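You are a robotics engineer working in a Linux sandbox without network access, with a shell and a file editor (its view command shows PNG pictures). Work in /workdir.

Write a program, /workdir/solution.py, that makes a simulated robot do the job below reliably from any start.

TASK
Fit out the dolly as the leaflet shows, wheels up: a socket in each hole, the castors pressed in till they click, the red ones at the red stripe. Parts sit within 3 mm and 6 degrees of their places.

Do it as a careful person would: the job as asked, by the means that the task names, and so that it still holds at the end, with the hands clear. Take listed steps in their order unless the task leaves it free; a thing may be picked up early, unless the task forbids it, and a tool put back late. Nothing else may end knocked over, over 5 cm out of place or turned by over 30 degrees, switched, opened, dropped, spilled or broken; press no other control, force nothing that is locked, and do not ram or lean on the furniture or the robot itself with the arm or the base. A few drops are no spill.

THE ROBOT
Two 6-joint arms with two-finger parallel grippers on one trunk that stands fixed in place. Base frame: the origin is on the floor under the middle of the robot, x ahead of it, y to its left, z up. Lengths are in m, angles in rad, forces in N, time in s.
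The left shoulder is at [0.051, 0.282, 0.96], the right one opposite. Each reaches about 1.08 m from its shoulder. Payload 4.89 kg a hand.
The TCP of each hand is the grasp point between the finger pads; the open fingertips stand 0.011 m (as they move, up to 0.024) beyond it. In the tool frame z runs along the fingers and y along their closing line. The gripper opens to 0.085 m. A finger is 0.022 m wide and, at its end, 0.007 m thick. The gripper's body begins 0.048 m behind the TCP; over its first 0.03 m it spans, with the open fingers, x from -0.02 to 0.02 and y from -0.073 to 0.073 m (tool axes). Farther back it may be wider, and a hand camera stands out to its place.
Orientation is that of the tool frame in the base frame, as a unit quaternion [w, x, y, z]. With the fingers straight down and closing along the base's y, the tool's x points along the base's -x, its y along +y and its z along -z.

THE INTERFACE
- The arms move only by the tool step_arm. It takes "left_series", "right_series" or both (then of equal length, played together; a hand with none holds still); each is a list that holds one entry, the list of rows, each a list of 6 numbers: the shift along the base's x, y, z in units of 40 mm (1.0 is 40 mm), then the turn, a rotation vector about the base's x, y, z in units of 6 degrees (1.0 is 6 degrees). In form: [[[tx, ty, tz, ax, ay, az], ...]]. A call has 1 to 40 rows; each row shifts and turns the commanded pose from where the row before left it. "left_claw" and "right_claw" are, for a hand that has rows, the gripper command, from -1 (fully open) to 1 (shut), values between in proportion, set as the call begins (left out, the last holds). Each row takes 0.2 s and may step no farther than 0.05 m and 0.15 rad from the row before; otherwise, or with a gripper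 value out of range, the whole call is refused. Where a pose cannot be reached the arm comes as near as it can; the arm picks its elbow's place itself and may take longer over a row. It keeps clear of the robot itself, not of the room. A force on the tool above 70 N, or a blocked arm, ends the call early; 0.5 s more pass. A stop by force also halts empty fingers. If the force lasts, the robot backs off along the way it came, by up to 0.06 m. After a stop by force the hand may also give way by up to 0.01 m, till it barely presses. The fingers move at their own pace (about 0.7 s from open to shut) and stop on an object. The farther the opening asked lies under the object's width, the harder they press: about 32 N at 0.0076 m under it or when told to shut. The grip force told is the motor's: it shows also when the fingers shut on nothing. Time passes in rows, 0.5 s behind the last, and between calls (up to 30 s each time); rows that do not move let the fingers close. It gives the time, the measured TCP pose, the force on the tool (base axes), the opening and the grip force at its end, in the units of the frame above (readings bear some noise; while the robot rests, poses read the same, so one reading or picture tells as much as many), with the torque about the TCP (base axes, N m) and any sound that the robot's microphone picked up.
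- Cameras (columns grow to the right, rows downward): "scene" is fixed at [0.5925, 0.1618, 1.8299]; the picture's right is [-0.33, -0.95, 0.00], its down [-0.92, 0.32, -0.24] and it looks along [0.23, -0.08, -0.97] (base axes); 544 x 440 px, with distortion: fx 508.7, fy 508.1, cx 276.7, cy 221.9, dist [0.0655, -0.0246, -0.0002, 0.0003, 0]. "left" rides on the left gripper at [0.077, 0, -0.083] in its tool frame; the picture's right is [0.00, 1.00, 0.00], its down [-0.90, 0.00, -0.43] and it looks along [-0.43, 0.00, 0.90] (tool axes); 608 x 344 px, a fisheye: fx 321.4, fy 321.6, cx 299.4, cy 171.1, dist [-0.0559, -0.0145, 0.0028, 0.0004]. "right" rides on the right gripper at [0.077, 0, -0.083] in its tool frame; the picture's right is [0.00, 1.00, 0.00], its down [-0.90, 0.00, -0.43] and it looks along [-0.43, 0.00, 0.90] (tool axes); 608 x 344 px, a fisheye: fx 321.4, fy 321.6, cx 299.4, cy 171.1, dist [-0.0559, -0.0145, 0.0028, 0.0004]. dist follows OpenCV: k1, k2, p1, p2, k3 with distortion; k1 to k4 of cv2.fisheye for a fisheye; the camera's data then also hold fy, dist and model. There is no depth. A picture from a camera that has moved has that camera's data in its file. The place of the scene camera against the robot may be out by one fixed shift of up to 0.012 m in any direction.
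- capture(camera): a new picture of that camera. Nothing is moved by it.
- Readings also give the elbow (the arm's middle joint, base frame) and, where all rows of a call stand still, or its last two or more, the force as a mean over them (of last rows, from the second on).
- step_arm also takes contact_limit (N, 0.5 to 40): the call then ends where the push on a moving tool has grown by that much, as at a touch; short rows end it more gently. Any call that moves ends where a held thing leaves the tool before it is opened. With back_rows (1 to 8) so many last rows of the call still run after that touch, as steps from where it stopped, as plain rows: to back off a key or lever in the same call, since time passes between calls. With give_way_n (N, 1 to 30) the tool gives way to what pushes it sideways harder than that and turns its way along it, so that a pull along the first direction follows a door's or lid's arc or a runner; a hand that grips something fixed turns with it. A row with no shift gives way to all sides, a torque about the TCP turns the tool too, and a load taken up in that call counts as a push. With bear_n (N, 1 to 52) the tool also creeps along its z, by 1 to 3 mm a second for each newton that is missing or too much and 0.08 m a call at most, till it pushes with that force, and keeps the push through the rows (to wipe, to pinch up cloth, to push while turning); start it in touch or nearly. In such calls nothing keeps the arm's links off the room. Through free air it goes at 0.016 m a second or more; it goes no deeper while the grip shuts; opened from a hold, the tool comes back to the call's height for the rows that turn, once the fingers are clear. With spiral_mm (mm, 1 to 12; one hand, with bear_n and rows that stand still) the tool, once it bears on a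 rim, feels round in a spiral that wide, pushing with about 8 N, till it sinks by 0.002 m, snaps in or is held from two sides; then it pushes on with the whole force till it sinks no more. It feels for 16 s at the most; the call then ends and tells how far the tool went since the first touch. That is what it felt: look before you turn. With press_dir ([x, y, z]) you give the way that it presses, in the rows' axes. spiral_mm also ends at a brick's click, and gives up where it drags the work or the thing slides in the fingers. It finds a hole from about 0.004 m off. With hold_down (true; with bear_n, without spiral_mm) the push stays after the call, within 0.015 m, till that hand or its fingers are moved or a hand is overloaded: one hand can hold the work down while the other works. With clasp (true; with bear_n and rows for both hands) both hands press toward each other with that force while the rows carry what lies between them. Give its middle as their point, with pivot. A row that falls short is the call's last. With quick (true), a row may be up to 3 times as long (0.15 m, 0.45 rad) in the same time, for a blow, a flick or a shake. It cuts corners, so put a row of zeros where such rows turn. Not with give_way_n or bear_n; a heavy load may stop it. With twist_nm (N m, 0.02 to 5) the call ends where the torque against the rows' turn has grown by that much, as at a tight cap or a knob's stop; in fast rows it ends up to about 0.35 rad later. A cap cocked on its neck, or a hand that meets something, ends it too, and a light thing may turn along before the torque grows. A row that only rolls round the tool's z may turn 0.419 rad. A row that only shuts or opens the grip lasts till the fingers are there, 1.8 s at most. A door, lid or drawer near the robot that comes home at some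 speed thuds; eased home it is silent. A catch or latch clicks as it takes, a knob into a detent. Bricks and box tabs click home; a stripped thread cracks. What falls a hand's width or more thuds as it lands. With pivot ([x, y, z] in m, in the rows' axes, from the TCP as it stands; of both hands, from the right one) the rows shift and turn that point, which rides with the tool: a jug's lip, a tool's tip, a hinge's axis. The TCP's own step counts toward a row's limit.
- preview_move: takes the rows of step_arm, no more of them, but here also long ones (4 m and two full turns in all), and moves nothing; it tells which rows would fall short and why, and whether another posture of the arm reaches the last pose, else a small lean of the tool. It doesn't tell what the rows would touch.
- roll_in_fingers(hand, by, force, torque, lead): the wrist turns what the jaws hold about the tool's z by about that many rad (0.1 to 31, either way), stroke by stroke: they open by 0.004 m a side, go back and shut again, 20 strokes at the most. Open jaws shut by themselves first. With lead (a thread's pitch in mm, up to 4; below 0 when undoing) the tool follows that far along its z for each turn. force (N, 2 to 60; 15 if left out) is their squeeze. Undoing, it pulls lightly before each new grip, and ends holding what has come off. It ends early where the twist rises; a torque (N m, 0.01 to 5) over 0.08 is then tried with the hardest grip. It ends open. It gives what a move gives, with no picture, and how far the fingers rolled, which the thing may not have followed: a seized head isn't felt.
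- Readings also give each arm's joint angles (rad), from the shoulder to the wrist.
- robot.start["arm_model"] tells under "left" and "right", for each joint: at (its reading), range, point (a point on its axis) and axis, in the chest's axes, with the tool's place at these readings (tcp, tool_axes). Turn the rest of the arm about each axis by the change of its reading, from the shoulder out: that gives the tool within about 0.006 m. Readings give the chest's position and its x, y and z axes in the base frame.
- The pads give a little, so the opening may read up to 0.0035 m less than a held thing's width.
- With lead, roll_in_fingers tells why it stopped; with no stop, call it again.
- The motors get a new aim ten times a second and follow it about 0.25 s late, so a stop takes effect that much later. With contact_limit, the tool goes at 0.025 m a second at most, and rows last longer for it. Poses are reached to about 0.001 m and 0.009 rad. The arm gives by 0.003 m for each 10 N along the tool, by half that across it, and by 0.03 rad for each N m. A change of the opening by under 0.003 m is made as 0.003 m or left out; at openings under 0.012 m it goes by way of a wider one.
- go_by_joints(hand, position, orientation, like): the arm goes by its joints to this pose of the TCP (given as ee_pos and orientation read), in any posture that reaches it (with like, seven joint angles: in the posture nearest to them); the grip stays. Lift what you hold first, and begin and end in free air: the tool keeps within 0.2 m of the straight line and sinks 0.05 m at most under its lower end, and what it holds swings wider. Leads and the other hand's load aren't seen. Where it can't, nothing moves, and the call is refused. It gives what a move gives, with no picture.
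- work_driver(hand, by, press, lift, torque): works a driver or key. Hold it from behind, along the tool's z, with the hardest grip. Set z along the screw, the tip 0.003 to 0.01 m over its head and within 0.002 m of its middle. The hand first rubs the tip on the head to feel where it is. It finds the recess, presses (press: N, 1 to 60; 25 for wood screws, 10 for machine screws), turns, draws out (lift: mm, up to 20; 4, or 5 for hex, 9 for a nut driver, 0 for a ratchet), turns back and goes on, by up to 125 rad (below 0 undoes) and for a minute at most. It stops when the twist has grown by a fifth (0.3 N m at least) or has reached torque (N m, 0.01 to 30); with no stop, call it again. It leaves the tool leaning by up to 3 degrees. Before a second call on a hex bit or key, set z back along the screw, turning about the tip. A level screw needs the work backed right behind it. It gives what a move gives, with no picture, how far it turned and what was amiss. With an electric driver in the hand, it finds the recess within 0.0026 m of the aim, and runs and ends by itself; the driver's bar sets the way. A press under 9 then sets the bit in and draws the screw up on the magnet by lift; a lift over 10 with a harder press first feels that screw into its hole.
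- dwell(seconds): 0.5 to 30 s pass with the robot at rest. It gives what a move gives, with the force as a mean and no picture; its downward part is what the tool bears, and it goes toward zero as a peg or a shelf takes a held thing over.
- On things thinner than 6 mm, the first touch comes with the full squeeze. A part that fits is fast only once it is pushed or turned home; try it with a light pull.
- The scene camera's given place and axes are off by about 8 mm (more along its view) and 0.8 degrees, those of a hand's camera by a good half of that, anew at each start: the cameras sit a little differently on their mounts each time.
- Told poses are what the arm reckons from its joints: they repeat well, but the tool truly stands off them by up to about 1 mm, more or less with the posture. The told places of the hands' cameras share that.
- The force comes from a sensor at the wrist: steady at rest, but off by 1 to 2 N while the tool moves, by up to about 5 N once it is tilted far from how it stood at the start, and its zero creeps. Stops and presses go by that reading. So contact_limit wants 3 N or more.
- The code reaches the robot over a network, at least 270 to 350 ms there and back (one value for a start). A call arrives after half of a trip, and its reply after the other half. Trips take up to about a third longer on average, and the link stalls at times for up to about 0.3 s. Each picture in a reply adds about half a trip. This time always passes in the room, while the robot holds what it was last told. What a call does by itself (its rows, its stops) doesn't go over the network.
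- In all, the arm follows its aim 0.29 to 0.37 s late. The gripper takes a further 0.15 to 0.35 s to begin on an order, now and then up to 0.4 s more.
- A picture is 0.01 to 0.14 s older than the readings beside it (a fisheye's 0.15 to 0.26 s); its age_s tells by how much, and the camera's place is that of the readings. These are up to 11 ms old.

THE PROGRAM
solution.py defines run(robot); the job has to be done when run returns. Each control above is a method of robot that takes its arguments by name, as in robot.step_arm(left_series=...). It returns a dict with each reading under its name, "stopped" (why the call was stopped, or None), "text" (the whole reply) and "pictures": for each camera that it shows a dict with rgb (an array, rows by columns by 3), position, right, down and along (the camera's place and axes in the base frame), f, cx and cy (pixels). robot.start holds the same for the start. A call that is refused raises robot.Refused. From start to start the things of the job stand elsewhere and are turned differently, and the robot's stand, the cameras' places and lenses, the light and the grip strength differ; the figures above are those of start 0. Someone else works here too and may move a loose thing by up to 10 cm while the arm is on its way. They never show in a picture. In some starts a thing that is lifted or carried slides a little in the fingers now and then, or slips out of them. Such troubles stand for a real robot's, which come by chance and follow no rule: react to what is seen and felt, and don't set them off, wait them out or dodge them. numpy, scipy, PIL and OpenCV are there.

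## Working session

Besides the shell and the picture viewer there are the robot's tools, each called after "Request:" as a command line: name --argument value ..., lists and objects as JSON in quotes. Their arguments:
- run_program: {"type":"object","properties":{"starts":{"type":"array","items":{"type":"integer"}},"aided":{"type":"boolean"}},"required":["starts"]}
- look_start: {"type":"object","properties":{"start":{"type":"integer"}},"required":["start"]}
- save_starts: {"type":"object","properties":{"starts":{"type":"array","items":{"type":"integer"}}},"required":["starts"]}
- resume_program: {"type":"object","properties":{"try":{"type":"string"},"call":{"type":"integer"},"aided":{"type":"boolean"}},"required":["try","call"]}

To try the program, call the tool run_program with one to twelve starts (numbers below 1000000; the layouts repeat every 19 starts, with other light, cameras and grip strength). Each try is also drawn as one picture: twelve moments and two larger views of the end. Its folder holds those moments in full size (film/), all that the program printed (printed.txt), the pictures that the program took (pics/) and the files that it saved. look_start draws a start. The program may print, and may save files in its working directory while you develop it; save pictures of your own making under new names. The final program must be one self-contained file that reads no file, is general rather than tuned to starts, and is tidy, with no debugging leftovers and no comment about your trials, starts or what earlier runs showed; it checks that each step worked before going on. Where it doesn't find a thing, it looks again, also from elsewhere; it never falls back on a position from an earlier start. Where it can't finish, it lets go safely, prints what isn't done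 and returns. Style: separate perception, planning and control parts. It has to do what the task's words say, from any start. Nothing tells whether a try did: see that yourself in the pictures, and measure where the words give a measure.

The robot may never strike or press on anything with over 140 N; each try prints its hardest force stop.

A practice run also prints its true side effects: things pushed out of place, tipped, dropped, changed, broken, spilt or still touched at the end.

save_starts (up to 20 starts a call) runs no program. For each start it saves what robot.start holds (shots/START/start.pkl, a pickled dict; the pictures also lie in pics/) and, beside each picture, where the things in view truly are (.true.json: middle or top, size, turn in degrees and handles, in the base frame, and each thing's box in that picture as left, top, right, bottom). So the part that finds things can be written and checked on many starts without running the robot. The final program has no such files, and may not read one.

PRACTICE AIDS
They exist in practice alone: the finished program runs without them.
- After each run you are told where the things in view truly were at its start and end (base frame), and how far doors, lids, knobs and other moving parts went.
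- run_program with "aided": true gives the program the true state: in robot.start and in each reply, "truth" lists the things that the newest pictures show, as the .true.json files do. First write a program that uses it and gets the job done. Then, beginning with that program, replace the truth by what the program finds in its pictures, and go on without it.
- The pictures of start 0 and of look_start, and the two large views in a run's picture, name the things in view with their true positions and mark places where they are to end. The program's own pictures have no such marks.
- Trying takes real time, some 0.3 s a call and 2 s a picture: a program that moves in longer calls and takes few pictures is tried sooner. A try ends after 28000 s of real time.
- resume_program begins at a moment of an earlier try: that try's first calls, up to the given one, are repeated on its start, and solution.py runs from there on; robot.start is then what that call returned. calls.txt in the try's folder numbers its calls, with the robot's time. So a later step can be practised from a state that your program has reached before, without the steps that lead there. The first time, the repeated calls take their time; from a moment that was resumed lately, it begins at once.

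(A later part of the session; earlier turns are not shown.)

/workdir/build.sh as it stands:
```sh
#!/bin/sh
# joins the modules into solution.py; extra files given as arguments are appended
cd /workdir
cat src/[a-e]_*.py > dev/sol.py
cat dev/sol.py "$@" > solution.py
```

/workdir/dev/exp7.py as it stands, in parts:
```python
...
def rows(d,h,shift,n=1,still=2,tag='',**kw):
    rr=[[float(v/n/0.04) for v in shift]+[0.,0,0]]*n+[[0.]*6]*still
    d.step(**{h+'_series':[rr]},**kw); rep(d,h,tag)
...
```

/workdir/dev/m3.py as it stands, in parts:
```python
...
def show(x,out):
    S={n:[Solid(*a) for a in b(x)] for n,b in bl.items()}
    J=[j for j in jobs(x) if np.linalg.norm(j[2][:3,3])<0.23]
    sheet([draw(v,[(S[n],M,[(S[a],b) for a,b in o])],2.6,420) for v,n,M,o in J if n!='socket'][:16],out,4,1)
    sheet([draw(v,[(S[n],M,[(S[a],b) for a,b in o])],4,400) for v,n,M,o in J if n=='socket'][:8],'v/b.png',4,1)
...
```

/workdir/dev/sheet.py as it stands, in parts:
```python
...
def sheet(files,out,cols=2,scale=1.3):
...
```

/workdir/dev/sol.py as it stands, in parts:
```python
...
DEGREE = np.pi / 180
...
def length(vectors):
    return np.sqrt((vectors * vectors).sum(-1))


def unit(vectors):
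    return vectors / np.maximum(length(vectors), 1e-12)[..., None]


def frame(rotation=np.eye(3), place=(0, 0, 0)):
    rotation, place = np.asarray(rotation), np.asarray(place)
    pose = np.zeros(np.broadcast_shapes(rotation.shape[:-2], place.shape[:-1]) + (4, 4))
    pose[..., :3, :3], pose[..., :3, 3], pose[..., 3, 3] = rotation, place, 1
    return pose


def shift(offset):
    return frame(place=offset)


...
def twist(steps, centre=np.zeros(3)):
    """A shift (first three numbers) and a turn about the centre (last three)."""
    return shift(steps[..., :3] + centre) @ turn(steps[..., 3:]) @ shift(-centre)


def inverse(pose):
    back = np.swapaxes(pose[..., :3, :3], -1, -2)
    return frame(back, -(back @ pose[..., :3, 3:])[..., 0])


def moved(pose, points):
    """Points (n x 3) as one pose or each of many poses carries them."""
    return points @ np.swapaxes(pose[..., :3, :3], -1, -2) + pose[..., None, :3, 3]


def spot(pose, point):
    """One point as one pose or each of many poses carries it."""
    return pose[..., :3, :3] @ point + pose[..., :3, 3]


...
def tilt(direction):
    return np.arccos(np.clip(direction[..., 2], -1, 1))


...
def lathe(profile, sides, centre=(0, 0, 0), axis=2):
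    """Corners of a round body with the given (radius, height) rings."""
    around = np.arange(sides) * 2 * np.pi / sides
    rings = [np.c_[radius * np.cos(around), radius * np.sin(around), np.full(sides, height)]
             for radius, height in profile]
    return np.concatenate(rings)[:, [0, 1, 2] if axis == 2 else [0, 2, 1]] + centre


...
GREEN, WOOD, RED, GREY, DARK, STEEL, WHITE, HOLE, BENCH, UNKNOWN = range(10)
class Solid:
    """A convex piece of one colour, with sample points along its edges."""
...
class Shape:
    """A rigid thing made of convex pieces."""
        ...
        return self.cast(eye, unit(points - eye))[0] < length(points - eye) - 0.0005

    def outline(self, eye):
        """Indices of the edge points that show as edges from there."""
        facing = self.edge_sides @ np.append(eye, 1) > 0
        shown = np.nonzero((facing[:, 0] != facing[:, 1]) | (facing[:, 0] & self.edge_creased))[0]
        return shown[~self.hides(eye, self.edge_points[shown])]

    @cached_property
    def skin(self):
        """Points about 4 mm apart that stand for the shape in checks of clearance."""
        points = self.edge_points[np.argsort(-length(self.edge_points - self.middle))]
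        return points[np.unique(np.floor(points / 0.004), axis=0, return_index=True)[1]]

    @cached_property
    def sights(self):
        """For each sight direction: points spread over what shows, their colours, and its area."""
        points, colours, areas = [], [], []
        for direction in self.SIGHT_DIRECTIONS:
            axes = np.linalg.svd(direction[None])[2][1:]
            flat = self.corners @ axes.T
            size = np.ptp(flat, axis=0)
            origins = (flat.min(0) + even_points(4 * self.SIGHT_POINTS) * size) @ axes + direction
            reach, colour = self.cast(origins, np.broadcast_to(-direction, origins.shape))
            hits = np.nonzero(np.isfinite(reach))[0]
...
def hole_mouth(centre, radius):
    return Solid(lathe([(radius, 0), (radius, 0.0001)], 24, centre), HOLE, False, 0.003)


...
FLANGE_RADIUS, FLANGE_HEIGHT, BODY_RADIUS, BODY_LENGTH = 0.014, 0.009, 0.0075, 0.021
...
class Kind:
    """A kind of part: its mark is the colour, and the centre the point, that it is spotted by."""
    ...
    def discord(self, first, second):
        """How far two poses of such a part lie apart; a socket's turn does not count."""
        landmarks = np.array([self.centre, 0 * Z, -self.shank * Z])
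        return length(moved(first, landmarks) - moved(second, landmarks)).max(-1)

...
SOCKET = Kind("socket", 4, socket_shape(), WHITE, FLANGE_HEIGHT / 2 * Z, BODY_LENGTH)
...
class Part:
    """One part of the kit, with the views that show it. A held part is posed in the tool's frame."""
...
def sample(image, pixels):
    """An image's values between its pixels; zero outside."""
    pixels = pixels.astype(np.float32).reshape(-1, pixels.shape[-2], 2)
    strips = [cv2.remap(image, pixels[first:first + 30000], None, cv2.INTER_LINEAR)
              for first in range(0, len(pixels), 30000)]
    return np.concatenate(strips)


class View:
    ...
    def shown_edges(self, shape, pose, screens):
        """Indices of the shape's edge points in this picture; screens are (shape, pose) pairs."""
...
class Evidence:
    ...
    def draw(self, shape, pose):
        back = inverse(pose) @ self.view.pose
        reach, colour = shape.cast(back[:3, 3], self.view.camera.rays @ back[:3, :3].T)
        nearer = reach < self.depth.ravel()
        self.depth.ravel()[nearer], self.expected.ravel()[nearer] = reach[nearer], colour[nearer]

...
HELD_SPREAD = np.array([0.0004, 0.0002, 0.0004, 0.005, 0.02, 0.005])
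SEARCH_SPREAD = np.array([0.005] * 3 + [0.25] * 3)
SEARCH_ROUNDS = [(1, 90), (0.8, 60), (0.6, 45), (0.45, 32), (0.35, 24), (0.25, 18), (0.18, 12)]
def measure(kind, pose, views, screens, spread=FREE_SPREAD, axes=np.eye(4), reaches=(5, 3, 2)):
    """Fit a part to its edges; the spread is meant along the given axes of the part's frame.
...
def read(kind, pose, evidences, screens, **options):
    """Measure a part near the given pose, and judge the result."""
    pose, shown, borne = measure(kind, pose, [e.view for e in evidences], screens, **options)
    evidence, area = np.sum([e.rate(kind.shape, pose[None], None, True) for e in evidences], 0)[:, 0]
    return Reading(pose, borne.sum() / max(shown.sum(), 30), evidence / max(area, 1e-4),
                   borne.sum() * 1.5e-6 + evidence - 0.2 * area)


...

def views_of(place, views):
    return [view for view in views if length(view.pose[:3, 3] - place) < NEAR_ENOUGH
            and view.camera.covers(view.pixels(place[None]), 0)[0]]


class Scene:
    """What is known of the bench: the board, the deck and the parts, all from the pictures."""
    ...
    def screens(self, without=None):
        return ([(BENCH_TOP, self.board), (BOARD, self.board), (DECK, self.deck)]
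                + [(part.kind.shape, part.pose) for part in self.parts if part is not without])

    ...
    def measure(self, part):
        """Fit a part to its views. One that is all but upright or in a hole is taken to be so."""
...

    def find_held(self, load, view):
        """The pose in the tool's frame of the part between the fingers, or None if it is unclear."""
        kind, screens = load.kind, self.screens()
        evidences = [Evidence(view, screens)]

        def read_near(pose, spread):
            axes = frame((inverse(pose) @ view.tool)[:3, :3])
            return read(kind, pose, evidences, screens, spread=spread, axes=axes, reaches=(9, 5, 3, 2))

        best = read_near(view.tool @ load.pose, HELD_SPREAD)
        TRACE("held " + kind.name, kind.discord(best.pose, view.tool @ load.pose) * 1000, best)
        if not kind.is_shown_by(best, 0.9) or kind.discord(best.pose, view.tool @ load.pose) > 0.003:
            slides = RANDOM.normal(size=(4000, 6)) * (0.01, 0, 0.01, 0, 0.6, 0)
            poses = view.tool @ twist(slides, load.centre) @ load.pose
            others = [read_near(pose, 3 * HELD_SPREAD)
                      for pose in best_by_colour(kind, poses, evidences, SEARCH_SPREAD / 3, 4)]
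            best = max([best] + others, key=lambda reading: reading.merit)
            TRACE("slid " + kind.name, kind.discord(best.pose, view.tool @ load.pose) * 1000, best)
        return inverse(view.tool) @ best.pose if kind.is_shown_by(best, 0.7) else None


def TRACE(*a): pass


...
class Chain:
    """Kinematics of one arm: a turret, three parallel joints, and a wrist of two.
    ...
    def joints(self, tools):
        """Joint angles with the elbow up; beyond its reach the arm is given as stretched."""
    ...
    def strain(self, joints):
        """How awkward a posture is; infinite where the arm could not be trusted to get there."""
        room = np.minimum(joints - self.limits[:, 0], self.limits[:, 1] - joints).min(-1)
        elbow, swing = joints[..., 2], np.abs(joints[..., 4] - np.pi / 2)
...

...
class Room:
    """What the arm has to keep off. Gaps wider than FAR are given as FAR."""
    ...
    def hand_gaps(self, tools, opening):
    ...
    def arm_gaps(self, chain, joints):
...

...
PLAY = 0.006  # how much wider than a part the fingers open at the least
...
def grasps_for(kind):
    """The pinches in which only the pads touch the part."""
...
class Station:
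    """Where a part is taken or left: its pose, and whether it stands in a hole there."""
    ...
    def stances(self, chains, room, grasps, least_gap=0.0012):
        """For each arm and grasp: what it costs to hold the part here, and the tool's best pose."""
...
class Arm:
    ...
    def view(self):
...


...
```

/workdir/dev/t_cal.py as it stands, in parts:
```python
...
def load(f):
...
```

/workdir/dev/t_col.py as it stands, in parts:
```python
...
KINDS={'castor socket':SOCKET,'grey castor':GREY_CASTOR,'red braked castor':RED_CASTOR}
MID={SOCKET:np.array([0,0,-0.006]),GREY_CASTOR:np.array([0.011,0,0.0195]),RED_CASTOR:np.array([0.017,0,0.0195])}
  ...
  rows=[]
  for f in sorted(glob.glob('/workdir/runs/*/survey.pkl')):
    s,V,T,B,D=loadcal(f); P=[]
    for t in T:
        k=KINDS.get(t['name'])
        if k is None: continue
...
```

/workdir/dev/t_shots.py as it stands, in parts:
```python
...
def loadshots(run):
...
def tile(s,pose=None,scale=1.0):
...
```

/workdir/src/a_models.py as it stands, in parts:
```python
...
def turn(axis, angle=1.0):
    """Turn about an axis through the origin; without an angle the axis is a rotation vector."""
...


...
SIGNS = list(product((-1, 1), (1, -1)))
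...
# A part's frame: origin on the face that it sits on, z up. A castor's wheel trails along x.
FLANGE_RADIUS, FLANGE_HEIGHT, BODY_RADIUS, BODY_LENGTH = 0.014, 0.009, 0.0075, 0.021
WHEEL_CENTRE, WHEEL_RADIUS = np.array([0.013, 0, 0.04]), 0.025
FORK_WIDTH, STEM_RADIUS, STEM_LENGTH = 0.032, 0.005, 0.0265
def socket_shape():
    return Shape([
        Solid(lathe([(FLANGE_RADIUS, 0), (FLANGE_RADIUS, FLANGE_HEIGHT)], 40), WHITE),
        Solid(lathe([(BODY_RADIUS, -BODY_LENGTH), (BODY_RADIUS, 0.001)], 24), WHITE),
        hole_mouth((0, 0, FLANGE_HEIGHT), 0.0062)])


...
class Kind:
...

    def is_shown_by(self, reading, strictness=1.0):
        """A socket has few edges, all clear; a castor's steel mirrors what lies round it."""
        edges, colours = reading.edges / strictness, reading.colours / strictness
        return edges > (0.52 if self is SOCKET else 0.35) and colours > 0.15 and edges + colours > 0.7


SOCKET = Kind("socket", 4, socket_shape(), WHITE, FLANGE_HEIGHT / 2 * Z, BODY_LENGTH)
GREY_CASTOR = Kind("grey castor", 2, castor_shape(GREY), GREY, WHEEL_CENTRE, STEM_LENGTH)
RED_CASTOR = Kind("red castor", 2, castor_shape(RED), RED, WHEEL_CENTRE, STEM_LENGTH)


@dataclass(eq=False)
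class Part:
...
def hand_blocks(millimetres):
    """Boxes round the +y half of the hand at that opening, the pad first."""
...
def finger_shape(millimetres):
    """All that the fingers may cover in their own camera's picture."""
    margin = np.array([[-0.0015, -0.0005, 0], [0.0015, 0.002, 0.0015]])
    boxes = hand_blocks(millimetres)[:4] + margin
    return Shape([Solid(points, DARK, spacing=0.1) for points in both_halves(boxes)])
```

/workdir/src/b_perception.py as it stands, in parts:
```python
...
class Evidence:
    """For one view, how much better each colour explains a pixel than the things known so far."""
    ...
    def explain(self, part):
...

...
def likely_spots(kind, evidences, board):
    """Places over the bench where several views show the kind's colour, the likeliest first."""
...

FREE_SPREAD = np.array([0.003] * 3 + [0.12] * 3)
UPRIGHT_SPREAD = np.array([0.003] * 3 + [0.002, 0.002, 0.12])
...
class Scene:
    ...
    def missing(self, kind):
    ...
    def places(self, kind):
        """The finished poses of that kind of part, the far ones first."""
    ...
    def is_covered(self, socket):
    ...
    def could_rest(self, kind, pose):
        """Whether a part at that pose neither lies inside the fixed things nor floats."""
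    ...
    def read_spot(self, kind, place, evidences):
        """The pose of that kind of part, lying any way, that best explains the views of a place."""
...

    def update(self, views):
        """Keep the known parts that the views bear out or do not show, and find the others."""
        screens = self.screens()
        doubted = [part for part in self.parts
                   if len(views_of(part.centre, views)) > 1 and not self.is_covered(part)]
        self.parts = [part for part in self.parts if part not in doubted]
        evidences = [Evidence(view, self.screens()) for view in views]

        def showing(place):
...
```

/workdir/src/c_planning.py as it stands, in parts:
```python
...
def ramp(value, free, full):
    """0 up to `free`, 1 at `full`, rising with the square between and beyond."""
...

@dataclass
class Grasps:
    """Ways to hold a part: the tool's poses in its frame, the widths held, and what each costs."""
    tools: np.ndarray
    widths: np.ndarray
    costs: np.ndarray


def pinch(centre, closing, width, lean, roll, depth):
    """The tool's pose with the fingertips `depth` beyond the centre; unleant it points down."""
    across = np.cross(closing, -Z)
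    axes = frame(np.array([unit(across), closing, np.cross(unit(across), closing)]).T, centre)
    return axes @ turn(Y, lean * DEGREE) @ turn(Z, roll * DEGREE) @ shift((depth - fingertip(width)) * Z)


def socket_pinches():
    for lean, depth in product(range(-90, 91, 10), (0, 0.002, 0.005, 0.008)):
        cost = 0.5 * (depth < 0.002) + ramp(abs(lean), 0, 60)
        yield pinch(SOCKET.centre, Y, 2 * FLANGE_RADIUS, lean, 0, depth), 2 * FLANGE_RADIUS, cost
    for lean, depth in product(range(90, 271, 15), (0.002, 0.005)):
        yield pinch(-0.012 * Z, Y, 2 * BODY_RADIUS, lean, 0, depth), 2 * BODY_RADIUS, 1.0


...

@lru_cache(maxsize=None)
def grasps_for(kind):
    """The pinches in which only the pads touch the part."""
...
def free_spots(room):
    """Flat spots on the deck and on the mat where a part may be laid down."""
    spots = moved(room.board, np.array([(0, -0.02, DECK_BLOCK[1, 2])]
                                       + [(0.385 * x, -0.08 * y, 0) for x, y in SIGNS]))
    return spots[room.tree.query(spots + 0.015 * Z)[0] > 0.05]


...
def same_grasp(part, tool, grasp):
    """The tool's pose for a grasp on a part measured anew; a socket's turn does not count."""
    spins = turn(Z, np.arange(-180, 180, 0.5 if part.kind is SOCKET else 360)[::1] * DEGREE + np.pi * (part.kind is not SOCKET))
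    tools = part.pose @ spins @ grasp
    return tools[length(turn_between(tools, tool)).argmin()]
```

Request:
resume_program --try "runs/012_start9" --call 170 --aided true

```text
start 9: the program ran to its end; ended at 615 s after 40 calls; force stops 0; side effects: dolly castor is still touched; picture: runs/013_start9/film.png
truly, at the start (base frame, m): castor socket middle [0.845, 0.215, 0.767], turned -90.0 degrees; castor socket middle [0.656, 0.165, 0.767], turned 171.0 degrees; castor socket middle [0.908, -0.298, 0.767], turned 101.0 degrees; castor socket middle [0.762, -0.274, 0.767], turned 53.0 degrees; grey castor middle [0.845, 0.299, 0.801], turned -90.0 degrees; grey castor middle [0.755, 0.299, 0.801], turned -90.0 degrees; red braked castor middle [0.897, -0.354, 0.767], turned 58.0 degrees; red braked castor middle [0.766, -0.398, 0.767], turned 16.0 degrees; dolly deck middle [0.805, 0.0, 0.766], turned -90.0 degrees; green work board middle [0.805, 0.0, 0.761], turned -90.0 degrees
truly, at the end (base frame, m): castor socket middle [0.871, 0.108, 0.774], turned 44.0 degrees; castor socket middle [0.739, 0.107, 0.774], turned -104.0 degrees; castor socket middle [0.871, -0.108, 0.774], turned 119.0 degrees; castor socket middle [0.739, -0.108, 0.774], turned 137.0 degrees; grey castor middle [0.85, 0.071, 0.796], turned -96.0 degrees; grey castor middle [0.871, 0.097, 0.81], turned -90.0 degrees; red braked castor middle [0.897, -0.354, 0.767], turned 58.0 degrees; red braked castor middle [0.766, -0.398, 0.767], turned 16.0 degrees; dolly deck middle [0.805, -0.001, 0.766], turned -90.0 degrees; green work board middle [0.805, 0.0, 0.761], turned -90.0 degrees; leaflet middle [1.14, 0.044, 0.873], turned -87.0 degrees
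[867.2  94.  872.2] [ 0.2 -0.2  0.1] [0.1 0.1 0. ]
(0, 0) [ 0.3  0.1 -5.9][ 0.2  0.  -0.3] [-0.1 -0.1 -8.2][ 0.   0.2 -0.2] [ -0.1  -0.2 -10. ][0.  0.3 0. ] [ -0.1  -0.2 -10.7][0.4 0.3 3.5] [  0.1  -0.2 -11. ][0.1 0.3 5.7] [  0.3  -0.3 -11.2][-0.3  0.4  8.9] [  0.1  -0.4 -11.5][ 0.5  0.6 10.7] [  0.3   0.1 -11.7][ 0.   0.1 14. ]
  back [ 0.1  0.4 -0.1] [-0.1 -0.1 -0.7] 0.0496
(2, 0) [ 1.9  0.2 -6.1][ 0.1 -0.1 -0.4] [ 2.   0.1 -7.9][-0.2 -0.1 -0.3] [  2.2   0.1 -10.4][-0.1  0.  -0.3] [  2.2   0.3 -11.4][0.  0.2 0.3] [  2.2   0.3 -11.6][-0.4  0.1  3.5] [  2.4   0.2 -11.6][-0.2  0.1  6.7] [  2.1   0.1 -18.8][-0.4  0.  -0.9] [  2.2   0.  -19.8][-0.3  0.  -0.5]
  back [0.  0.3 0.1] [ 0.  -0.3 -0.7] 0.0496
(0, -3) [ 0.  -2.8 -5.8][ 0.   0.2 -0.7] [ 0.1 -2.9 -7.5][-0.2  0.3 -0.5] [ 0.2 -2.5 -8.9][0.1 2.  2.3] [ -0.1  -2.2 -10.2][1.  3.2 2.8] [  0.3  -1.7 -11.5][0.6 3.8 4.4] [ -0.1  -1.7 -15.5][0.9 3.7 0.6] [ -0.2  -1.6 -18.1][1.1 4.8 0.5] [ -0.5  -1.4 -18.5][1.  4.2 3.2]
  back [ 0.1 -0.1  1. ] [-0.2  0.3 -1. ] 0.0496
[('castor socket', [0.87, 0.107, 0.774], 0), ('grey castor', [0.87, 0.096, 0.842], 0)]
614.6 [  0.8   0.9 -30.3] [-1.3 -1.4  8.8] None [0.13, -0.005, 0.991, -0.005]
```

```bash
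cd /workdir; python - <<'EOF'
import re
p='src/b_perception.py'; s=open(p).read()
s=s.replace('''    @cached_property
    def hues(self):''','''    @cached_property
    def grain(self):
        """The direction across the edges near each pixel, as a doubled angle's cosine and sine."""
        dx, dy = (cv2.Sobel(self.tones, cv2.CV_32F, *order) / 8 for order in ((1, 0), (0, 1)))
        doubled = np.dstack([(dx * dx - dy * dy).sum(-1), (2 * dx * dy).sum(-1)])
        return cv2.GaussianBlur(doubled / (length(doubled)[..., None] + 0.02 ** 2), (0, 0), 1.8)

    @cached_property
    def hues(self):''')
s=s.replace('''def views_of(place, views):''','''def slid_poses(load, view, count):
    """The poses to which a held part may have slid on the pads that best suit the picture's edges."""
    shape, options = load.kind.shape, []
    slides = np.array(list(product(np.arange(-0.018, 0.019, 0.0015), [0], np.arange(-0.018, 0.019, 0.0015))))
    for angle in np.arange(-48, 49, 4) * DEGREE:
        pose = twist(np.r_[0, 0, 0, angle * Y], load.centre) @ load.pose
        shown = view.shown_edges(shape, view.tool @ pose, [])
        if len(shown) > 10:
            to_camera = inverse(view.camera.mount) @ shift(slides) @ pose
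            points = shape.edge_points[shown]
            pixels = view.camera.pixels(moved(to_camera, points))
            along = view.camera.pixels(moved(to_camera, points + 1e-4 * shape.edge_tangents[shown])) - pixels
            x, y = np.moveaxis(unit(along), -1, 0)
            marks = (sample(view.grain, pixels) * np.stack([y * y - x * x, -2 * x * y], -1)).sum((1, 2))
            options.append((marks.max() / (len(shown) + 30), shift(slides[marks.argmax()]) @ pose))
    return [view.tool @ pose for _, pose in sorted(options, key=lambda option: -option[0])[:count]]


def views_of(place, views):''')
a=s.index('    def find_held'); b=s.index('def TRACE')
s=s[:a]+'''    def find_held(self, load, view):
        """The pose in the tool's frame of the part between the fingers, or None if it is unclear."""
        def fit(pose, spread):
            axes = frame((inverse(pose) @ view.tool)[:3, :3])
            pose, shown, borne = measure(load.kind, pose, [view], [], spread, axes, (7, 4, 3, 2))
            return borne.sum() / (shown.sum() + 15), pose

        expected = view.tool @ load.pose
        support, pose = fit(expected, HELD_SPREAD)
        TRACE("held", load.kind.discord(pose, expected) * 1000, support)
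        if support < 0.5 or load.kind.discord(pose, expected) > 0.0015:
            fits = [fit(start, SLID_SPREAD) for start in [pose] + slid_poses(load, view, 5)]
            best = max(fits, key=lambda option: option[0])
            if best[0] > support + 0.03:
                support, pose = best
            TRACE("slid", load.kind.discord(pose, expected) * 1000, [f[0] for f in fits])
        return inverse(view.tool) @ pose if support > 0.38 else None


'''+s[b:]
s=s.replace('''SEARCH_SPREAD =''','''SLID_SPREAD = np.array([0.002, 0.0003, 0.002, 0.03, 0.06, 0.03])
SEARCH_SPREAD =''')
open(p,'w').write(s)
EOF
./build.sh; cat > dev/t_held.py <<'EOF'
from t_shots import *
import sol
NAMES={v:k for k,v in KINDS.items()}
def versus(T,kind,pose):
    T=[t for t in T or [] if t['name']==NAMES[kind]]
    if not T: return ''
    c=spot(pose,MID[kind]); t=min(T,key=lambda t:length(c-t['centre'])); yaw=np.degrees(np.arctan2(pose[1,0],pose[0,0]))
    return '%s y%.0f t%.0f/%.0f'%(np.round((c-t['centre'])*1000,1),0 if kind is SOCKET else (yaw-t['yaw']+180)%360-180,tilt(pose[:3,2])/DEGREE,t['tilt'])
if __name__=='__main__':
  ims=[]; tr=[]; sol.TRACE=lambda n,d,q: tr.append('%s %.1f %s'%(n[0],d,np.round(q,2)))
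  want=[int(a) for a in sys.argv[2:]]
  for s in loadshots(sys.argv[1]):
    if s['tag']!='held' or (want and s['call'] not in want): continue
    v=s['view']; t=time.time(); tr.clear(); r=s['scene'].find_held(Part(s['kind'],inverse(v.tool)@s['before']),v)
    print(s['call'],s['kind'].name[0],'%.1fs'%(time.time()-t),*tr,'None' if r is None else versus(s['truth'],s['kind'],v.tool@r))
    if len(tr)>1: ims.append(tile(s,s['before'] if r is None else v.tool@r,0.6))
  if ims: sheet(ims[:15],'/workdir/v/a.png',5,1)
EOF
cd dev; python t_held.py 012
```

```text
31 s 0.2s h 0.3 0.48 s 0.6 [0.51 0.51 0.51 0.48 0.5  0.24] [-0.1  0.1 -0.7] y0 t1/0
33 s 0.0s h 0.2 0.51 [ 0.8  0.1 -1.1] y0 t0/1
46 s 0.2s h 0.3 0.43 s 3.6 [0.45 0.45 0.47 0.32 0.33 0.43] [-1.4  1.   2.3] y0 t2/1
48 s 0.2s h 0.2 0.45 s 0.2 [0.46 0.46 0.46 0.2  0.38 0.19] [ 0.7  0.2 -1.3] y0 t0/1
87 s 0.0s h 0.4 0.56 [-0.5 -0.5 -1.4] y0 t70/72
89 s 0.0s h 0.2 0.52 [-0.2 -1.  -0.4] y0 t1/1
102 s 0.2s h 0.5 0.43 s 0.7 [0.49 0.45 0.44 0.43 0.44 0.27] [-0.4 -0.9 -1. ] y0 t1/0
104 s 0.2s h 0.2 0.49 s 0.2 [0.51 0.51 0.4  0.51 0.29 0.37] [ 0.4 -0.1 -0.9] y0 t0/1
117 g 0.6s h 0.7 0.09 s 11.1 [0.13 0.63 0.64 0.64 0.64 0.36] [-0.4 -0.6 -0.9] y-1 t3/3
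119 g 0.7s h 1.8 0.3 s 3.4 [0.38 0.37 0.34 0.32 0.39 0.3 ] [ 7.2 -1.8 -9. ] y-4 t2/4
167 g 0.0s h 0.4 0.63 [-0.1 -0.1 -1.1] y-0 t0/0
169 g 0.0s h 0.2 0.61 [ 0.5  0.3 -0.2] y-0 t0/0
174 g 0.0s h 0.8 0.61 [-0.2 -0.6 -0.7] y0 t1/1
175 g 0.0s h 0.1 0.61 [-0.2 -0.6 -0.7] y0 t1/1
206 g 0.2s h 0.2 0.31 s 55.4 [0.34 0.48 0.55 0.43 0.4  0.41] [25.5 -3.3 -1.3] y-1 t47/109
208 g 0.2s h 1.0 0.22 s 52.2 [0.24 0.24 0.25 0.4  0.41 0.39] [-19.1   1.8 -31.9] y-6 t32/128
210 g 0.2s h 0.2 0.26 s 37.4 [0.25 0.33 0.32 0.45 0.29 0.35] [-11.2   0.4 -54.9] y-7 t18/131
245 g 0.0s h 1.5 0.61 [-0.5 -0.9 -0.9] y0 t92/92
247 g 0.0s h 0.6 0.71 [-1.  -1.  -0.8] y1 t0/1
260 g 0.0s h 0.7 0.56 [-0.7 -0.5 -1. ] y-1 t0/0
275 r 0.8s h 1.6 0.7 s 1.6 [0.73 0.72 0.73 0.72 0.72 0.73] [-0.4 -0.9 -0.5] y-1 t93/91
277 r 0.0s h 0.2 0.74 [-0.  -1.1 -0.7] y-1 t0/2
295 r 0.0s h 0.8 0.67 [-0.7 -0.2 -0.9] y-0 t90/91
297 r 0.0s h 0.2 0.66 [ 0.4 -0.4 -1.3] y-1 t0/0
315 r 0.0s h 0.4 0.71 [-0.4 -1.2 -0.1] y-0 t90/91
318 r 0.4s h 0.3 0.14 s 3.3 [0.7  0.7  0.7  0.69 0.69 0.69] [ 2.  -0.5 -0.7] y-0 t2/6
346 r 0.0s h 0.8 0.69 [ 0.2 -1.  -0.7] y0 t107/107
348 r 0.0s h 0.2 0.64 [-0.  -0.4 -0.4] y0 t0/0
353 r 0.7s h 2.9 0.43 s 6.4 [0.63 0.64 0.63 0.64 0.64 0.63] [ 0.4 -0.2 -1.5] y0 t2/2
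355 r 0.7s h 3.5 0.55 s 4.3 [0.67 0.66 0.66 0.67 0.65 0.66] [ 0.5 -0.4 -0.5] y-0 t1/1
357 r 0.8s h 0.7 0.3 s 35.4 [0.32 0.32 0.57 0.34 0.54 0.54] [ 2.3  0.1 -2.4] y2 t6/5
438 r 0.0s h 1.4 0.67 [-0.2 -0.3 -1.1] y0 t92/91
440 r 0.0s h 0.3 0.66 [-0.3 -1.  -1.2] y-0 t0/1
```

```bash
cd /workdir/dev; python - <<'EOF'
from t_held import *
ims=[]
for s in loadshots('012'):
    if s['tag']=='held' and s['call'] in (31,46,48,102,89,318):
        v=s['view']; r=s['scene'].find_held(Part(s['kind'],inverse(v.tool)@s['before']),v)
        c=tuple(v.pixels(spot(s['before'],s['kind'].centre)[None])[0]*2)
        ims.append(cv2.getRectSubPix(draw(v,[(s['kind'].shape,v.tool@r)],2,[]),(400,400),c))
sheet(ims,'/workdir/v/a.png',3,1)
EOF
```

```text
(no output)
```

View /workdir/v/a.png

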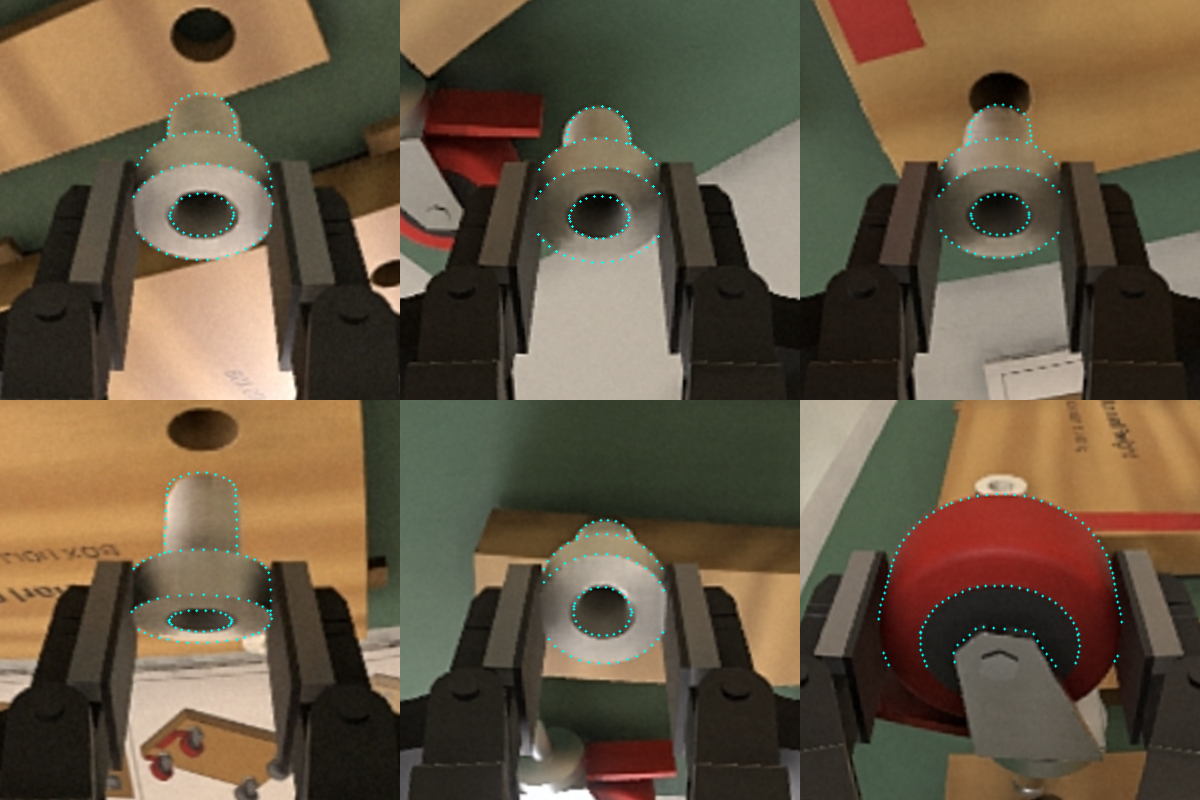

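```bash
cd /workdir/dev; python - <<'EOF'
from t_held import *
S=[s for s in loadshots('012') if s['kind'] is SOCKET]
def mk(r,fr=FLANGE_RADIUS,fh=FLANGE_HEIGHT,bl=BODY_LENGTH,br=BODY_RADIUS):
    return Kind('s',4,Shape([Solid(lathe([(fr,0),(fr,fh)],40),WHITE),Solid(lathe([(br,-bl),(br,0.001)],24),WHITE),hole_mouth((0,0,fh),r)]),WHITE,SOCKET.centre,bl)
for kw in [dict(r=r) for r in (.006,.0062,.0064,.0066,.0068)]+[dict(r=.0065,fr=x) for x in (.0137,.0143)]+[dict(r=.0065,fh=x) for x in (.008,.0085,.0095)]+[dict(r=.0065,br=x) for x in (.0072,.0078)]+[dict(r=.0065,bl=x) for x in (.02,.022)]:
    k=mk(**kw); out={'held':[],'confirm':[]}
    for s in S:
        p,n,b=measure(k,s['before'],[s['view']],s['scene'].screens(),np.array([.0006]*3+[.02]*3)); out[s['tag']].append(b.sum()/n.sum())
    print(kw,{t:np.mean(v).round(3) for t,v in out.items()})
EOF
```

```text
{'r': 0.006} {'held': np.float64(0.57), 'confirm': np.float64(0.702)}
{'r': 0.0062} {'held': np.float64(0.587), 'confirm': np.float64(0.727)}
{'r': 0.0064} {'held': np.float64(0.618), 'confirm': np.float64(0.757)}
{'r': 0.0066} {'held': np.float64(0.665), 'confirm': np.float64(0.783)}
{'r': 0.0068} {'held': np.float64(0.711), 'confirm': np.float64(0.799)}
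{'r': 0.0065, 'fr': 0.0137} {'held': np.float64(0.597), 'confirm': np.float64(0.625)}
{'r': 0.0065, 'fr': 0.0143} {'held': np.float64(0.605), 'confirm': np.float64(0.786)}
{'r': 0.0065, 'fh': 0.008} {'held': np.float64(0.528), 'confirm': np.float64(0.682)}
{'r': 0.0065, 'fh': 0.0085} {'held': np.float64(0.602), 'confirm': np.float64(0.733)}
{'r': 0.0065, 'fh': 0.0095} {'held': np.float64(0.61), 'confirm': np.float64(0.784)}
{'r': 0.0065, 'br': 0.0072} {'held': np.float64(0.648), 'confirm': np.float64(0.769)}
{'r': 0.0065, 'br': 0.0078} {'held': np.float64(0.638), 'confirm': np.float64(0.771)}
{'r': 0.0065, 'bl': 0.02} {'held': np.float64(0.646), 'confirm': np.float64(0.772)}
{'r': 0.0065, 'bl': 0.022} {'held': np.float64(0.597), 'confirm': np.float64(0.763)}
```

```bash
cd /workdir/dev; python - <<'EOF'
from t_held import *
S=[s for s in loadshots('012') if s['kind'] is SOCKET]
def mk(r=.007,fr=FLANGE_RADIUS,fh=FLANGE_HEIGHT,bl=BODY_LENGTH,br=BODY_RADIUS):
    return Kind('s',4,Shape([Solid(lathe([(fr,0),(fr,fh)],40),WHITE),Solid(lathe([(br,-bl),(br,0.001)],24),WHITE),hole_mouth((0,0,fh),r)]),WHITE,SOCKET.centre,bl)
for kw in [dict(r=r) for r in (.0068,.007,.0072,.0074)]+[dict(fr=x) for x in (.0139,.0142)]+[dict(fh=x) for x in (.0087,.0093)]+[dict(br=x) for x in (.0073,)]+[dict(bl=x) for x in (.0195,.0203)]:
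    k=mk(**kw); out={'held':[],'confirm':[]}
    for s in S:
        p,n,b=measure(k,s['before'],[s['view']],s['scene'].screens(),np.array([.0006]*3+[.02]*3)); out[s['tag']].append(b.sum()/n.sum())
    print(kw,*(np.mean(v).round(3) for t,v in out.items()))
EOF
```

```text
{'r': 0.0068} 0.711 0.799
{'r': 0.007} 0.729 0.792
{'r': 0.0072} 0.699 0.765
{'r': 0.0074} 0.64 0.722
{'fr': 0.0139} 0.716 0.754
{'fr': 0.0142} 0.728 0.823
{'fh': 0.0087} 0.709 0.777
{'fh': 0.0093} 0.714 0.799
{'br': 0.0073} 0.738 0.792
{'bl': 0.0195} 0.728 0.791
{'bl': 0.0203} 0.746 0.796
```

```bash
cd /workdir; python - <<'EOF'
def edit(p,*pairs):
    s=open(p).read()
    for a,b in pairs:
        if isinstance(a,tuple):
            i=s.index(a[0]); j=s.index(a[1],i) if a[1] else len(s); s=s[:i]+b+s[j:]
        else:
            assert s.count(a)==1,(p,a,s.count(a)); s=s.replace(a,b)
    open(p,'w').write(s)
import inspect; open('dev/ed.py','w').write('''def edit(p,*pairs):
    s=open(p).read()
    for a,b in pairs:
        if isinstance(a,tuple):
            i=s.index(a[0]); j=s.index(a[1],i) if a[1] else len(s); s=s[:i]+b+s[j:]
        else:
            assert s.count(a)==1,(p,a,s.count(a)); s=s.replace(a,b)
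    open(p,'w').write(s)
''')
edit('src/a_models.py',
 ('0.014, 0.009, 0.0075, 0.021','0.014, 0.009, 0.0075, 0.0205'),
 ('FLANGE_HEIGHT), 0.0062)','FLANGE_HEIGHT), 0.0069)'),
 ('''    boxes = hand_blocks(millimetres)[:4] + margin
''','''    boxes = hand_blocks(millimetres)[:4] + margin
    boxes[3, 0, 1] = 0.011  # the camera looks through between the fingers' links
'''),
 (('    def is_shown_by','SOCKET = Kind'),'\n'),
)
edit('src/b_perception.py',
 (('@dataclass\nclass Reading','FREE_SPREAD ='),'''@dataclass
class Reading:
    """A part's pose, and how well the edges and the colours bear it out (0 to 1)."""
    pose: np.ndarray
    edges: float
    colours: float
    merit: float

    def shows(self, kind):
        """A socket has few edges, all clear; a castor's steel mirrors what lies round it."""
        least = 0.55 if kind is SOCKET else 0.38
        return self.edges > least and self.colours > 0.1 and self.edges + self.colours > 0.72


BORNE_OUT = 0.42  # the share of its edges that a part must show where it is expected
'''),
 (('    def update(self, views):','    def find_held'),'''    def is_still_there(self, part, views, spread):
        """Whether the views show the part's edges at its pose."""
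        pose, shown, borne = measure(part.kind, part.pose, views, self.screens(without=part), spread,
                                     reaches=(6, 3, 2))
        TRACE("still " + part.kind.name, part.kind.discord(pose, part.pose) * 1000, borne.sum() / (shown.sum() + 5))
        return part.kind.discord(pose, part.pose) < 0.005 and borne.sum() > BORNE_OUT * (shown.sum() + 5)

    def confirm(self, part, view):
        """Whether a new view shows the part where it was; if so, it helps to measure it."""
        if not self.is_still_there(part, [view], FREE_SPREAD / 10):
            return False
        part.views.append(view)
        self.measure(part)
        return True

    def review(self, views):
        """Measure anew the known parts that the views should show, and forget those that are gone."""
        for part in sorted(self.parts, key=lambda part: part.kind is SOCKET):
            near, screens = views_of(part.centre, views), self.screens(without=part)
            shown = sum(len(view.shown_edges(part.kind.shape, part.pose, screens)) for view in near)
            if len(near) < 2 or shown < 4000 * part.kind.shape.radius or self.is_covered(part):
                continue
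            if self.is_still_there(part, near, FREE_SPREAD):
                part.views = near
                self.measure(part)
            else:
                self.parts.remove(part)

    def update(self, views):
        """Review the known parts, and look for the others where their colours show."""
        self.review(views)
        if not any(self.missing(kind) for kind in KINDS):
            return
        evidences = [Evidence(view, self.screens()) for view in views]
        for kind in reversed(KINDS):
            self.add_covered_sockets()
            barren = []
            while self.missing(kind) > 0 and len(barren) < 6:
                place = next((place for place in likely_spots(kind, evidences, self.board)
                              if all(length(place - other) > 0.02 for other in barren)), None)
                if place is None:
                    break
                near = views_of(place, views)
                reading = self.read_spot(kind, place, [each for each in evidences if each.view in near])
                TRACE(kind.name, spot(inverse(self.board), place), [reading.edges, reading.colours])
                if not (reading.shows(kind) and self.could_rest(kind, reading.pose)):
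                    barren.append(place)
                    continue
                part = Part(kind, reading.pose, views_of(spot(reading.pose, kind.centre), views))
                self.measure(part)
                self.parts.append(part)
                for evidence in evidences:
                    evidence.explain(part)

    def add_covered_sockets(self):
        """A castor that stands at a flange's height over the deck has a socket under it."""
        for socket in (Part(SOCKET, place) for place in self.places(SOCKET)):
            if self.is_covered(socket) and all(length(part.centre - socket.centre) > 0.01
                                               for part in self.parts):
                self.parts.append(socket)

'''),
 ('''            if best[0] > support + 0.03:''','''            if best[0] > support + 0.05:'''),
 ('if support > 0.38 else None','if support > BORNE_OUT else None'),
)
edit('src/a_models.py',('''WHEEL_CENTRE, STEM_LENGTH)


@dataclass(eq=False)''','''WHEEL_CENTRE, STEM_LENGTH)
KINDS = (SOCKET, GREY_CASTOR, RED_CASTOR)  # in the leaflet's order


@dataclass(eq=False)'''))
edit('src/c_planning.py',
 (('def socket_pinches','@lru_cache(maxsize=None)\ndef grasps_for'),'''def end_to_end(centre, width, side, lean, roll, depth):
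    """A pinch along the part's axis, from one of its sides: to get it out of a narrow spot."""
    return shift(centre) @ turn(X, side * np.pi / 2) @ pinch(0 * Z, Y, width, lean, roll, depth)


def socket_pinches():
    """Each pinch is the tool's pose, the width held, and a cost: by the flange, the body, the ends."""
    width = 2 * FLANGE_RADIUS
    for lean, depth in product(range(-90, 91, 10), (0, 0.002, 0.005, 0.008)):
        cost = 0.5 * (depth < 0.002) + ramp(abs(lean), 0, 60)
        yield pinch(SOCKET.centre, Y, width, lean, 0, depth), width, cost
    width = 2 * BODY_RADIUS
    for lean, depth in product(range(90, 271, 15), (0.002, 0.005)):
        yield pinch(-0.012 * Z, Y, width, lean, 0, depth), width, 1.0
    width = FLANGE_HEIGHT + BODY_LENGTH
    for roll, depth in product((0, 180), (0, 0.002)):
        yield end_to_end((FLANGE_HEIGHT - width / 2) * Z, width, 1, 0, roll, depth), width, 1.0


def castor_pinches():
    """By the wheel's tread, by the fork's sides, and from the wheel to the crown beside the stem."""
    width = 2 * WHEEL_RADIUS
    for slant, lean, roll, depth in product(range(-60, 61, 15), range(-90, 91, 15), (0, 180),
                                            (0.004, 0.009, 0.015)):
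        closing = turn(Y, slant * DEGREE)[:3, 0]
        cost = ramp(abs(slant), 0, 65) + ramp(-depth, -0.015, -0.001) * np.cos(lean * DEGREE)
        yield pinch(WHEEL_CENTRE, closing, width, lean, roll, depth), width, cost
    for lean, roll, depth in product(range(-120, 121, 15), (0, 180), (0.006, 0.012, 0.018)):
        cost = 0.3 + ramp(-depth, -0.018, -0.002)
        yield pinch(WHEEL_CENTRE, Y, FORK_WIDTH, lean, roll, depth), FORK_WIDTH, cost
    width = WHEEL_CENTRE[2] + WHEEL_RADIUS
    for side, lean, roll, depth in product((-1, 1), range(-30, 31, 15), (0, 180), (0.004, 0.009)):
        cost = 0.7 + ramp(-depth, -0.009, 0)
        yield end_to_end((0.0195, 0, width / 2), width, side, lean, roll, depth), width, cost


'''),
 (('    spins = turn(Z, np.arange(-180','    tools = part.pose @ spins'),'''    spins = turn(Z, np.arange(0, 360, 0.5 if part.kind is SOCKET else 360) * DEGREE)
'''),
 ('[(0.385 * x, -0.08 * y, 0) for x, y in SIGNS]','[(0.385 * x, -0.065 * y, 0) for x, y in SIGNS]'),
)
EOF
sed -i 's/^KINDS={/NAMED={/; s/KINDS\.get/NAMED.get/g' dev/t_col.py; sed -i 's/KINDS\.\(get\|values\|items\)/NAMED.\1/g' dev/t_*.py
./build.sh; cd dev; python t_held.py 012 31 46 48 102 117 318 353 355 357; python t_plan.py
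```

```text
31 s 0.0s h 0.4 0.64 [-0.1 -0.2 -0.9] y0 t1/0
46 s 0.0s h 0.3 0.58 [ 0.1  0.1 -0.5] y0 t0/1
48 s 0.0s h 0.2 0.6 [ 0.6  0.2 -1.3] y0 t0/1
102 s 0.0s h 0.5 0.51 [-0.5 -1.  -1.3] y0 t1/0
117 g 0.6s h 0.7 0.08 s 11.1 [0.12 0.65 0.65 0.65 0.65 0.6 ] [-0.3 -0.6 -1. ] y-1 t3/3
318 r 0.5s h 2.5 0.18 s 6.4 [0.66 0.65 0.66 0.65 0.42 0.56] [ 0.2 -0.4 -0.3] y-0 t5/6
353 r 0.7s h 2.8 0.41 s 6.5 [0.67 0.67 0.67 0.67 0.67 0.67] [ 0.6 -0.2 -1.6] y0 t2/2
355 r 0.7s h 3.6 0.52 s 3.9 [0.68 0.69 0.69 0.69 0.69 0.68] [ 0.6 -0.4 -0.7] y-0 t0/1
357 r 0.8s h 0.7 0.3 s 35.8 [0.32 0.32 0.68 0.34 0.67 0.51] [ 0.7  0.3 -1.4] y1 t5/5
socket 102 (array([0.01, 0.03, 0.03]), array([22, 76,  4]))
grey castor 578 (array([0.03, 0.05, 0.07]), array([ 90, 456,  32]))
red castor 358 (array([0.03, 0.05, 0.07]), array([ 78, 248,  32]))
0 7s sL c0.8 w28 l0>0 | sR c0.8 w28 l0>0 | gL c0.0 w50 l14>15 | gL c1.9 w50 l15>74* | gL c0.0 w50 l0>0 | rR c2.7 w50 l45>52# | rR c0.1 w50 l29>30 | rR c1.8 w50 l31>59* | rR c0.0 w50 l0>0
1 18s sL c0.9 w28 l0>0 | sR c0.8 w28 l0>0 | gL c4.5 w50 l1>89# | gL c2.6 w32 l45>44* | gL c0.6 w50 l33>33 | gL c3.7 w50 l1>89# | gL c0.2 w50 l0>0 | rR c3.5 w50 l30>61* | rR c1.6 w32 l29>29* | rR c0.2 w50 l29>29 | rR c3.1 w50 l2>89* | rR c0.0 w50 l0>0
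2 10s sL c0.8 w28 l0>0 | sR c0.8 w28 l0>0 | gL c0.0 w50 l14>14 | gL c2.2 w50 l17>89* | gL c0.0 w50 l0>0 | rR c2.8 w50 l30>60* | rR c0.9 w32 l29>30 | rR c3.3 w50 l60>33* | rR c0.0 w50 l0>0
4 23s sL c0.8 w28 l0>0 | sR c0.8 w28 l0>0 | gL c3.8 w50 l60>64* | gL c0.1 w50 l21>21 | gL c5.7 w65 l1>0~ | gL c1.8 w50 l29>59* | gL c0.0 w50 l14>15 | rR c4.9 w50 l1>0~ | rL c2.1 w50 l44>45* | rR c0.1 w50 l21>21 | rR c6.4 w65 l1>0~ | rR c1.8 w50 l29>59* | rR c0.0 w50 l0>0
6 14s sL c0.8 w28 l0>0 | sR c0.8 w28 l0>0 | gL c2.0 w50 l30>61* | gL c0.1 w50 l14>15 | gL c1.9 w50 l16>74* | gL c0.0 w50 l0>0 | rR c2.2 w50 l31>61* | rR c0.3 w50 l14>14 | rR c5.3 w50 l1>0~ | rL c1.8 w50 l29>59* | rR c0.0 w50 l0>0
8 11s sL c0.8 w28 l0>0 | sR c0.8 w28 l0>0 | gL c0.0 w50 l14>15 | gL c5.7 w65 l1>0~ | gL c1.8 w50 l29>59* | gL c0.0 w50 l14>14 | rR c0.1 w50 l15>21 | rR c2.0 w50 l30>59* | rR c0.0 w50 l0>0
11 18s sL c0.8 w28 l0>0 | sR c0.8 w28 l0>0 | gL c2.5 w50 l16>79# | gL c0.0 w50 l15>15 | NONE | rR c0.0 w50 l23>15 | rR c5.7 w65 l0>0~ | rR c1.8 w50 l29>59* | rR c0.0 w50 l14>14
12 10s sL c0.8 w28 l0>0 | sR c0.9 w28 l10>9 | gL c0.0 w50 l14>14 | gL c2.7 w50 l22>75* | gL c0.0 w50 l0>0 | rR c2.5 w50 l30>61* | rR c0.1 w50 l0>0 | rR c2.6 w50 l0>89* | rR c0.1 w50 l21>21
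14 10s sL c0.8 w28 l0>0 | sR c0.8 w28 l0>0 | gL c2.0 w50 l31>60* | gL c0.1 w50 l14>15 | gL c3.2 w32 l36>60* | gL c0.0 w50 l14>14 | rR c2.2 w50 l30>59* | rR c0.4 w50 l15>14 | rR c1.5 w50 l45>45
15 14s sL c0.8 w28 l0>0 | sL c2.1 w28 l31>39 | gL c0.1 w50 l21>21 | gL c2.0 w50 l16>74* | gL c0.0 w50 l0>0 | rR c5.5 w65 l18>15~ | rR c1.3 w50 l44>45 | rR c5.8 w65 l13>14~ | rR c1.8 w50 l29>59* | rR c0.0 w50 l0>0
16 6s sL c0.8 w28 l0>0 | sR c0.8 w28 l0>0 | gL c0.0 w50 l14>14 | gL c1.8 w50 l30>59* | gL c0.0 w50 l14>15 | rR c0.1 w50 l10>21 | rR c1.9 w50 l15>74* | rR c0.0 w50 l0>0
```

```bash
cd /workdir/dev; cat > t_why.py <<'EOF'
from t_col import *
K={k.name:k for k in KINDS}
for f in sorted(glob.glob('/workdir/runs/*/survey.pkl')):
    s,d,cams,V,T=load(f); c=pickle.load(open(f.replace('survey','cal'),'rb'))
    if sys.argv[1:] and str(s%19) not in sys.argv[1:]: continue
    S=Scene(c['B'],c['D']); S.parts=[Part(K[n],p) for n,p in c['parts'][:4]]
    chains=[Chain(d['start'],h) for h in ('left','right')]
    for p in S.parts:
        room=Room(S.board,[q for q in S.parts if q is not p]); G=grasps_for(p.kind)
        cost,tools=Station(p.kind,p.pose).stances(chains,room,G); ok=np.isfinite(cost).any(0)
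        if ok.sum()>3: continue
        L=inverse(S.board)@p.pose
        print(s%19,p.kind.name,(L[:3,3]*1000).round(),'x',L[:3,0].round(2),'z',L[:3,2].round(2),'ok',ok.sum())
        T0=p.pose@G.tools; ch=chains[int(L[0,3]>0)]; rows=[]
        for i in np.nonzero(T0[:,2,2]<-.5)[0]:
            j=ch.joints(T0[i]); rows.append((room.hand_gaps(T0[i][None],G.widths[i]+PLAY)[0]*1000,G.widths[i]*1000,tilt(-T0[i][:3,2])/DEGREE,ch.strain(j),room.arm_gaps(ch,j[None])[0]*1000,j[2],j[5],cost[:,i].min()))
        print(np.array(sorted(rows,reverse=True)[:6]))
        ims=[cv2.getRectSubPix(draw(v,[(p.kind.shape,p.pose)],2.5,S.screens()),(400,400),tuple(v.pixels(spot(p.pose,p.kind.shape.middle)[None])[0]*2.5)) for v in views_of(p.centre,V)[:3]]
        sheet(ims,'/workdir/v/a.png',3,1)
EOF
python t_why.py 11
```

```text
11 grey castor [-264.  -66.   18.] x [-0.91  0.37 -0.19] z [0.37 0.93 0.04] ok 0
[[-1.61 50.   53.     inf 20.    0.   -0.54   inf]
 [-2.67 50.   38.35   inf 20.    0.26  2.48   inf]
 [-2.67 50.   38.35   inf 20.    0.26 -0.66   inf]
 [-3.04 50.   11.42  0.   20.    1.35  0.7    inf]
 [-3.04 50.   11.42  0.   20.    1.35 -2.44   inf]
 [-3.58 50.   11.42  0.   20.    1.35  0.44   inf]]
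```

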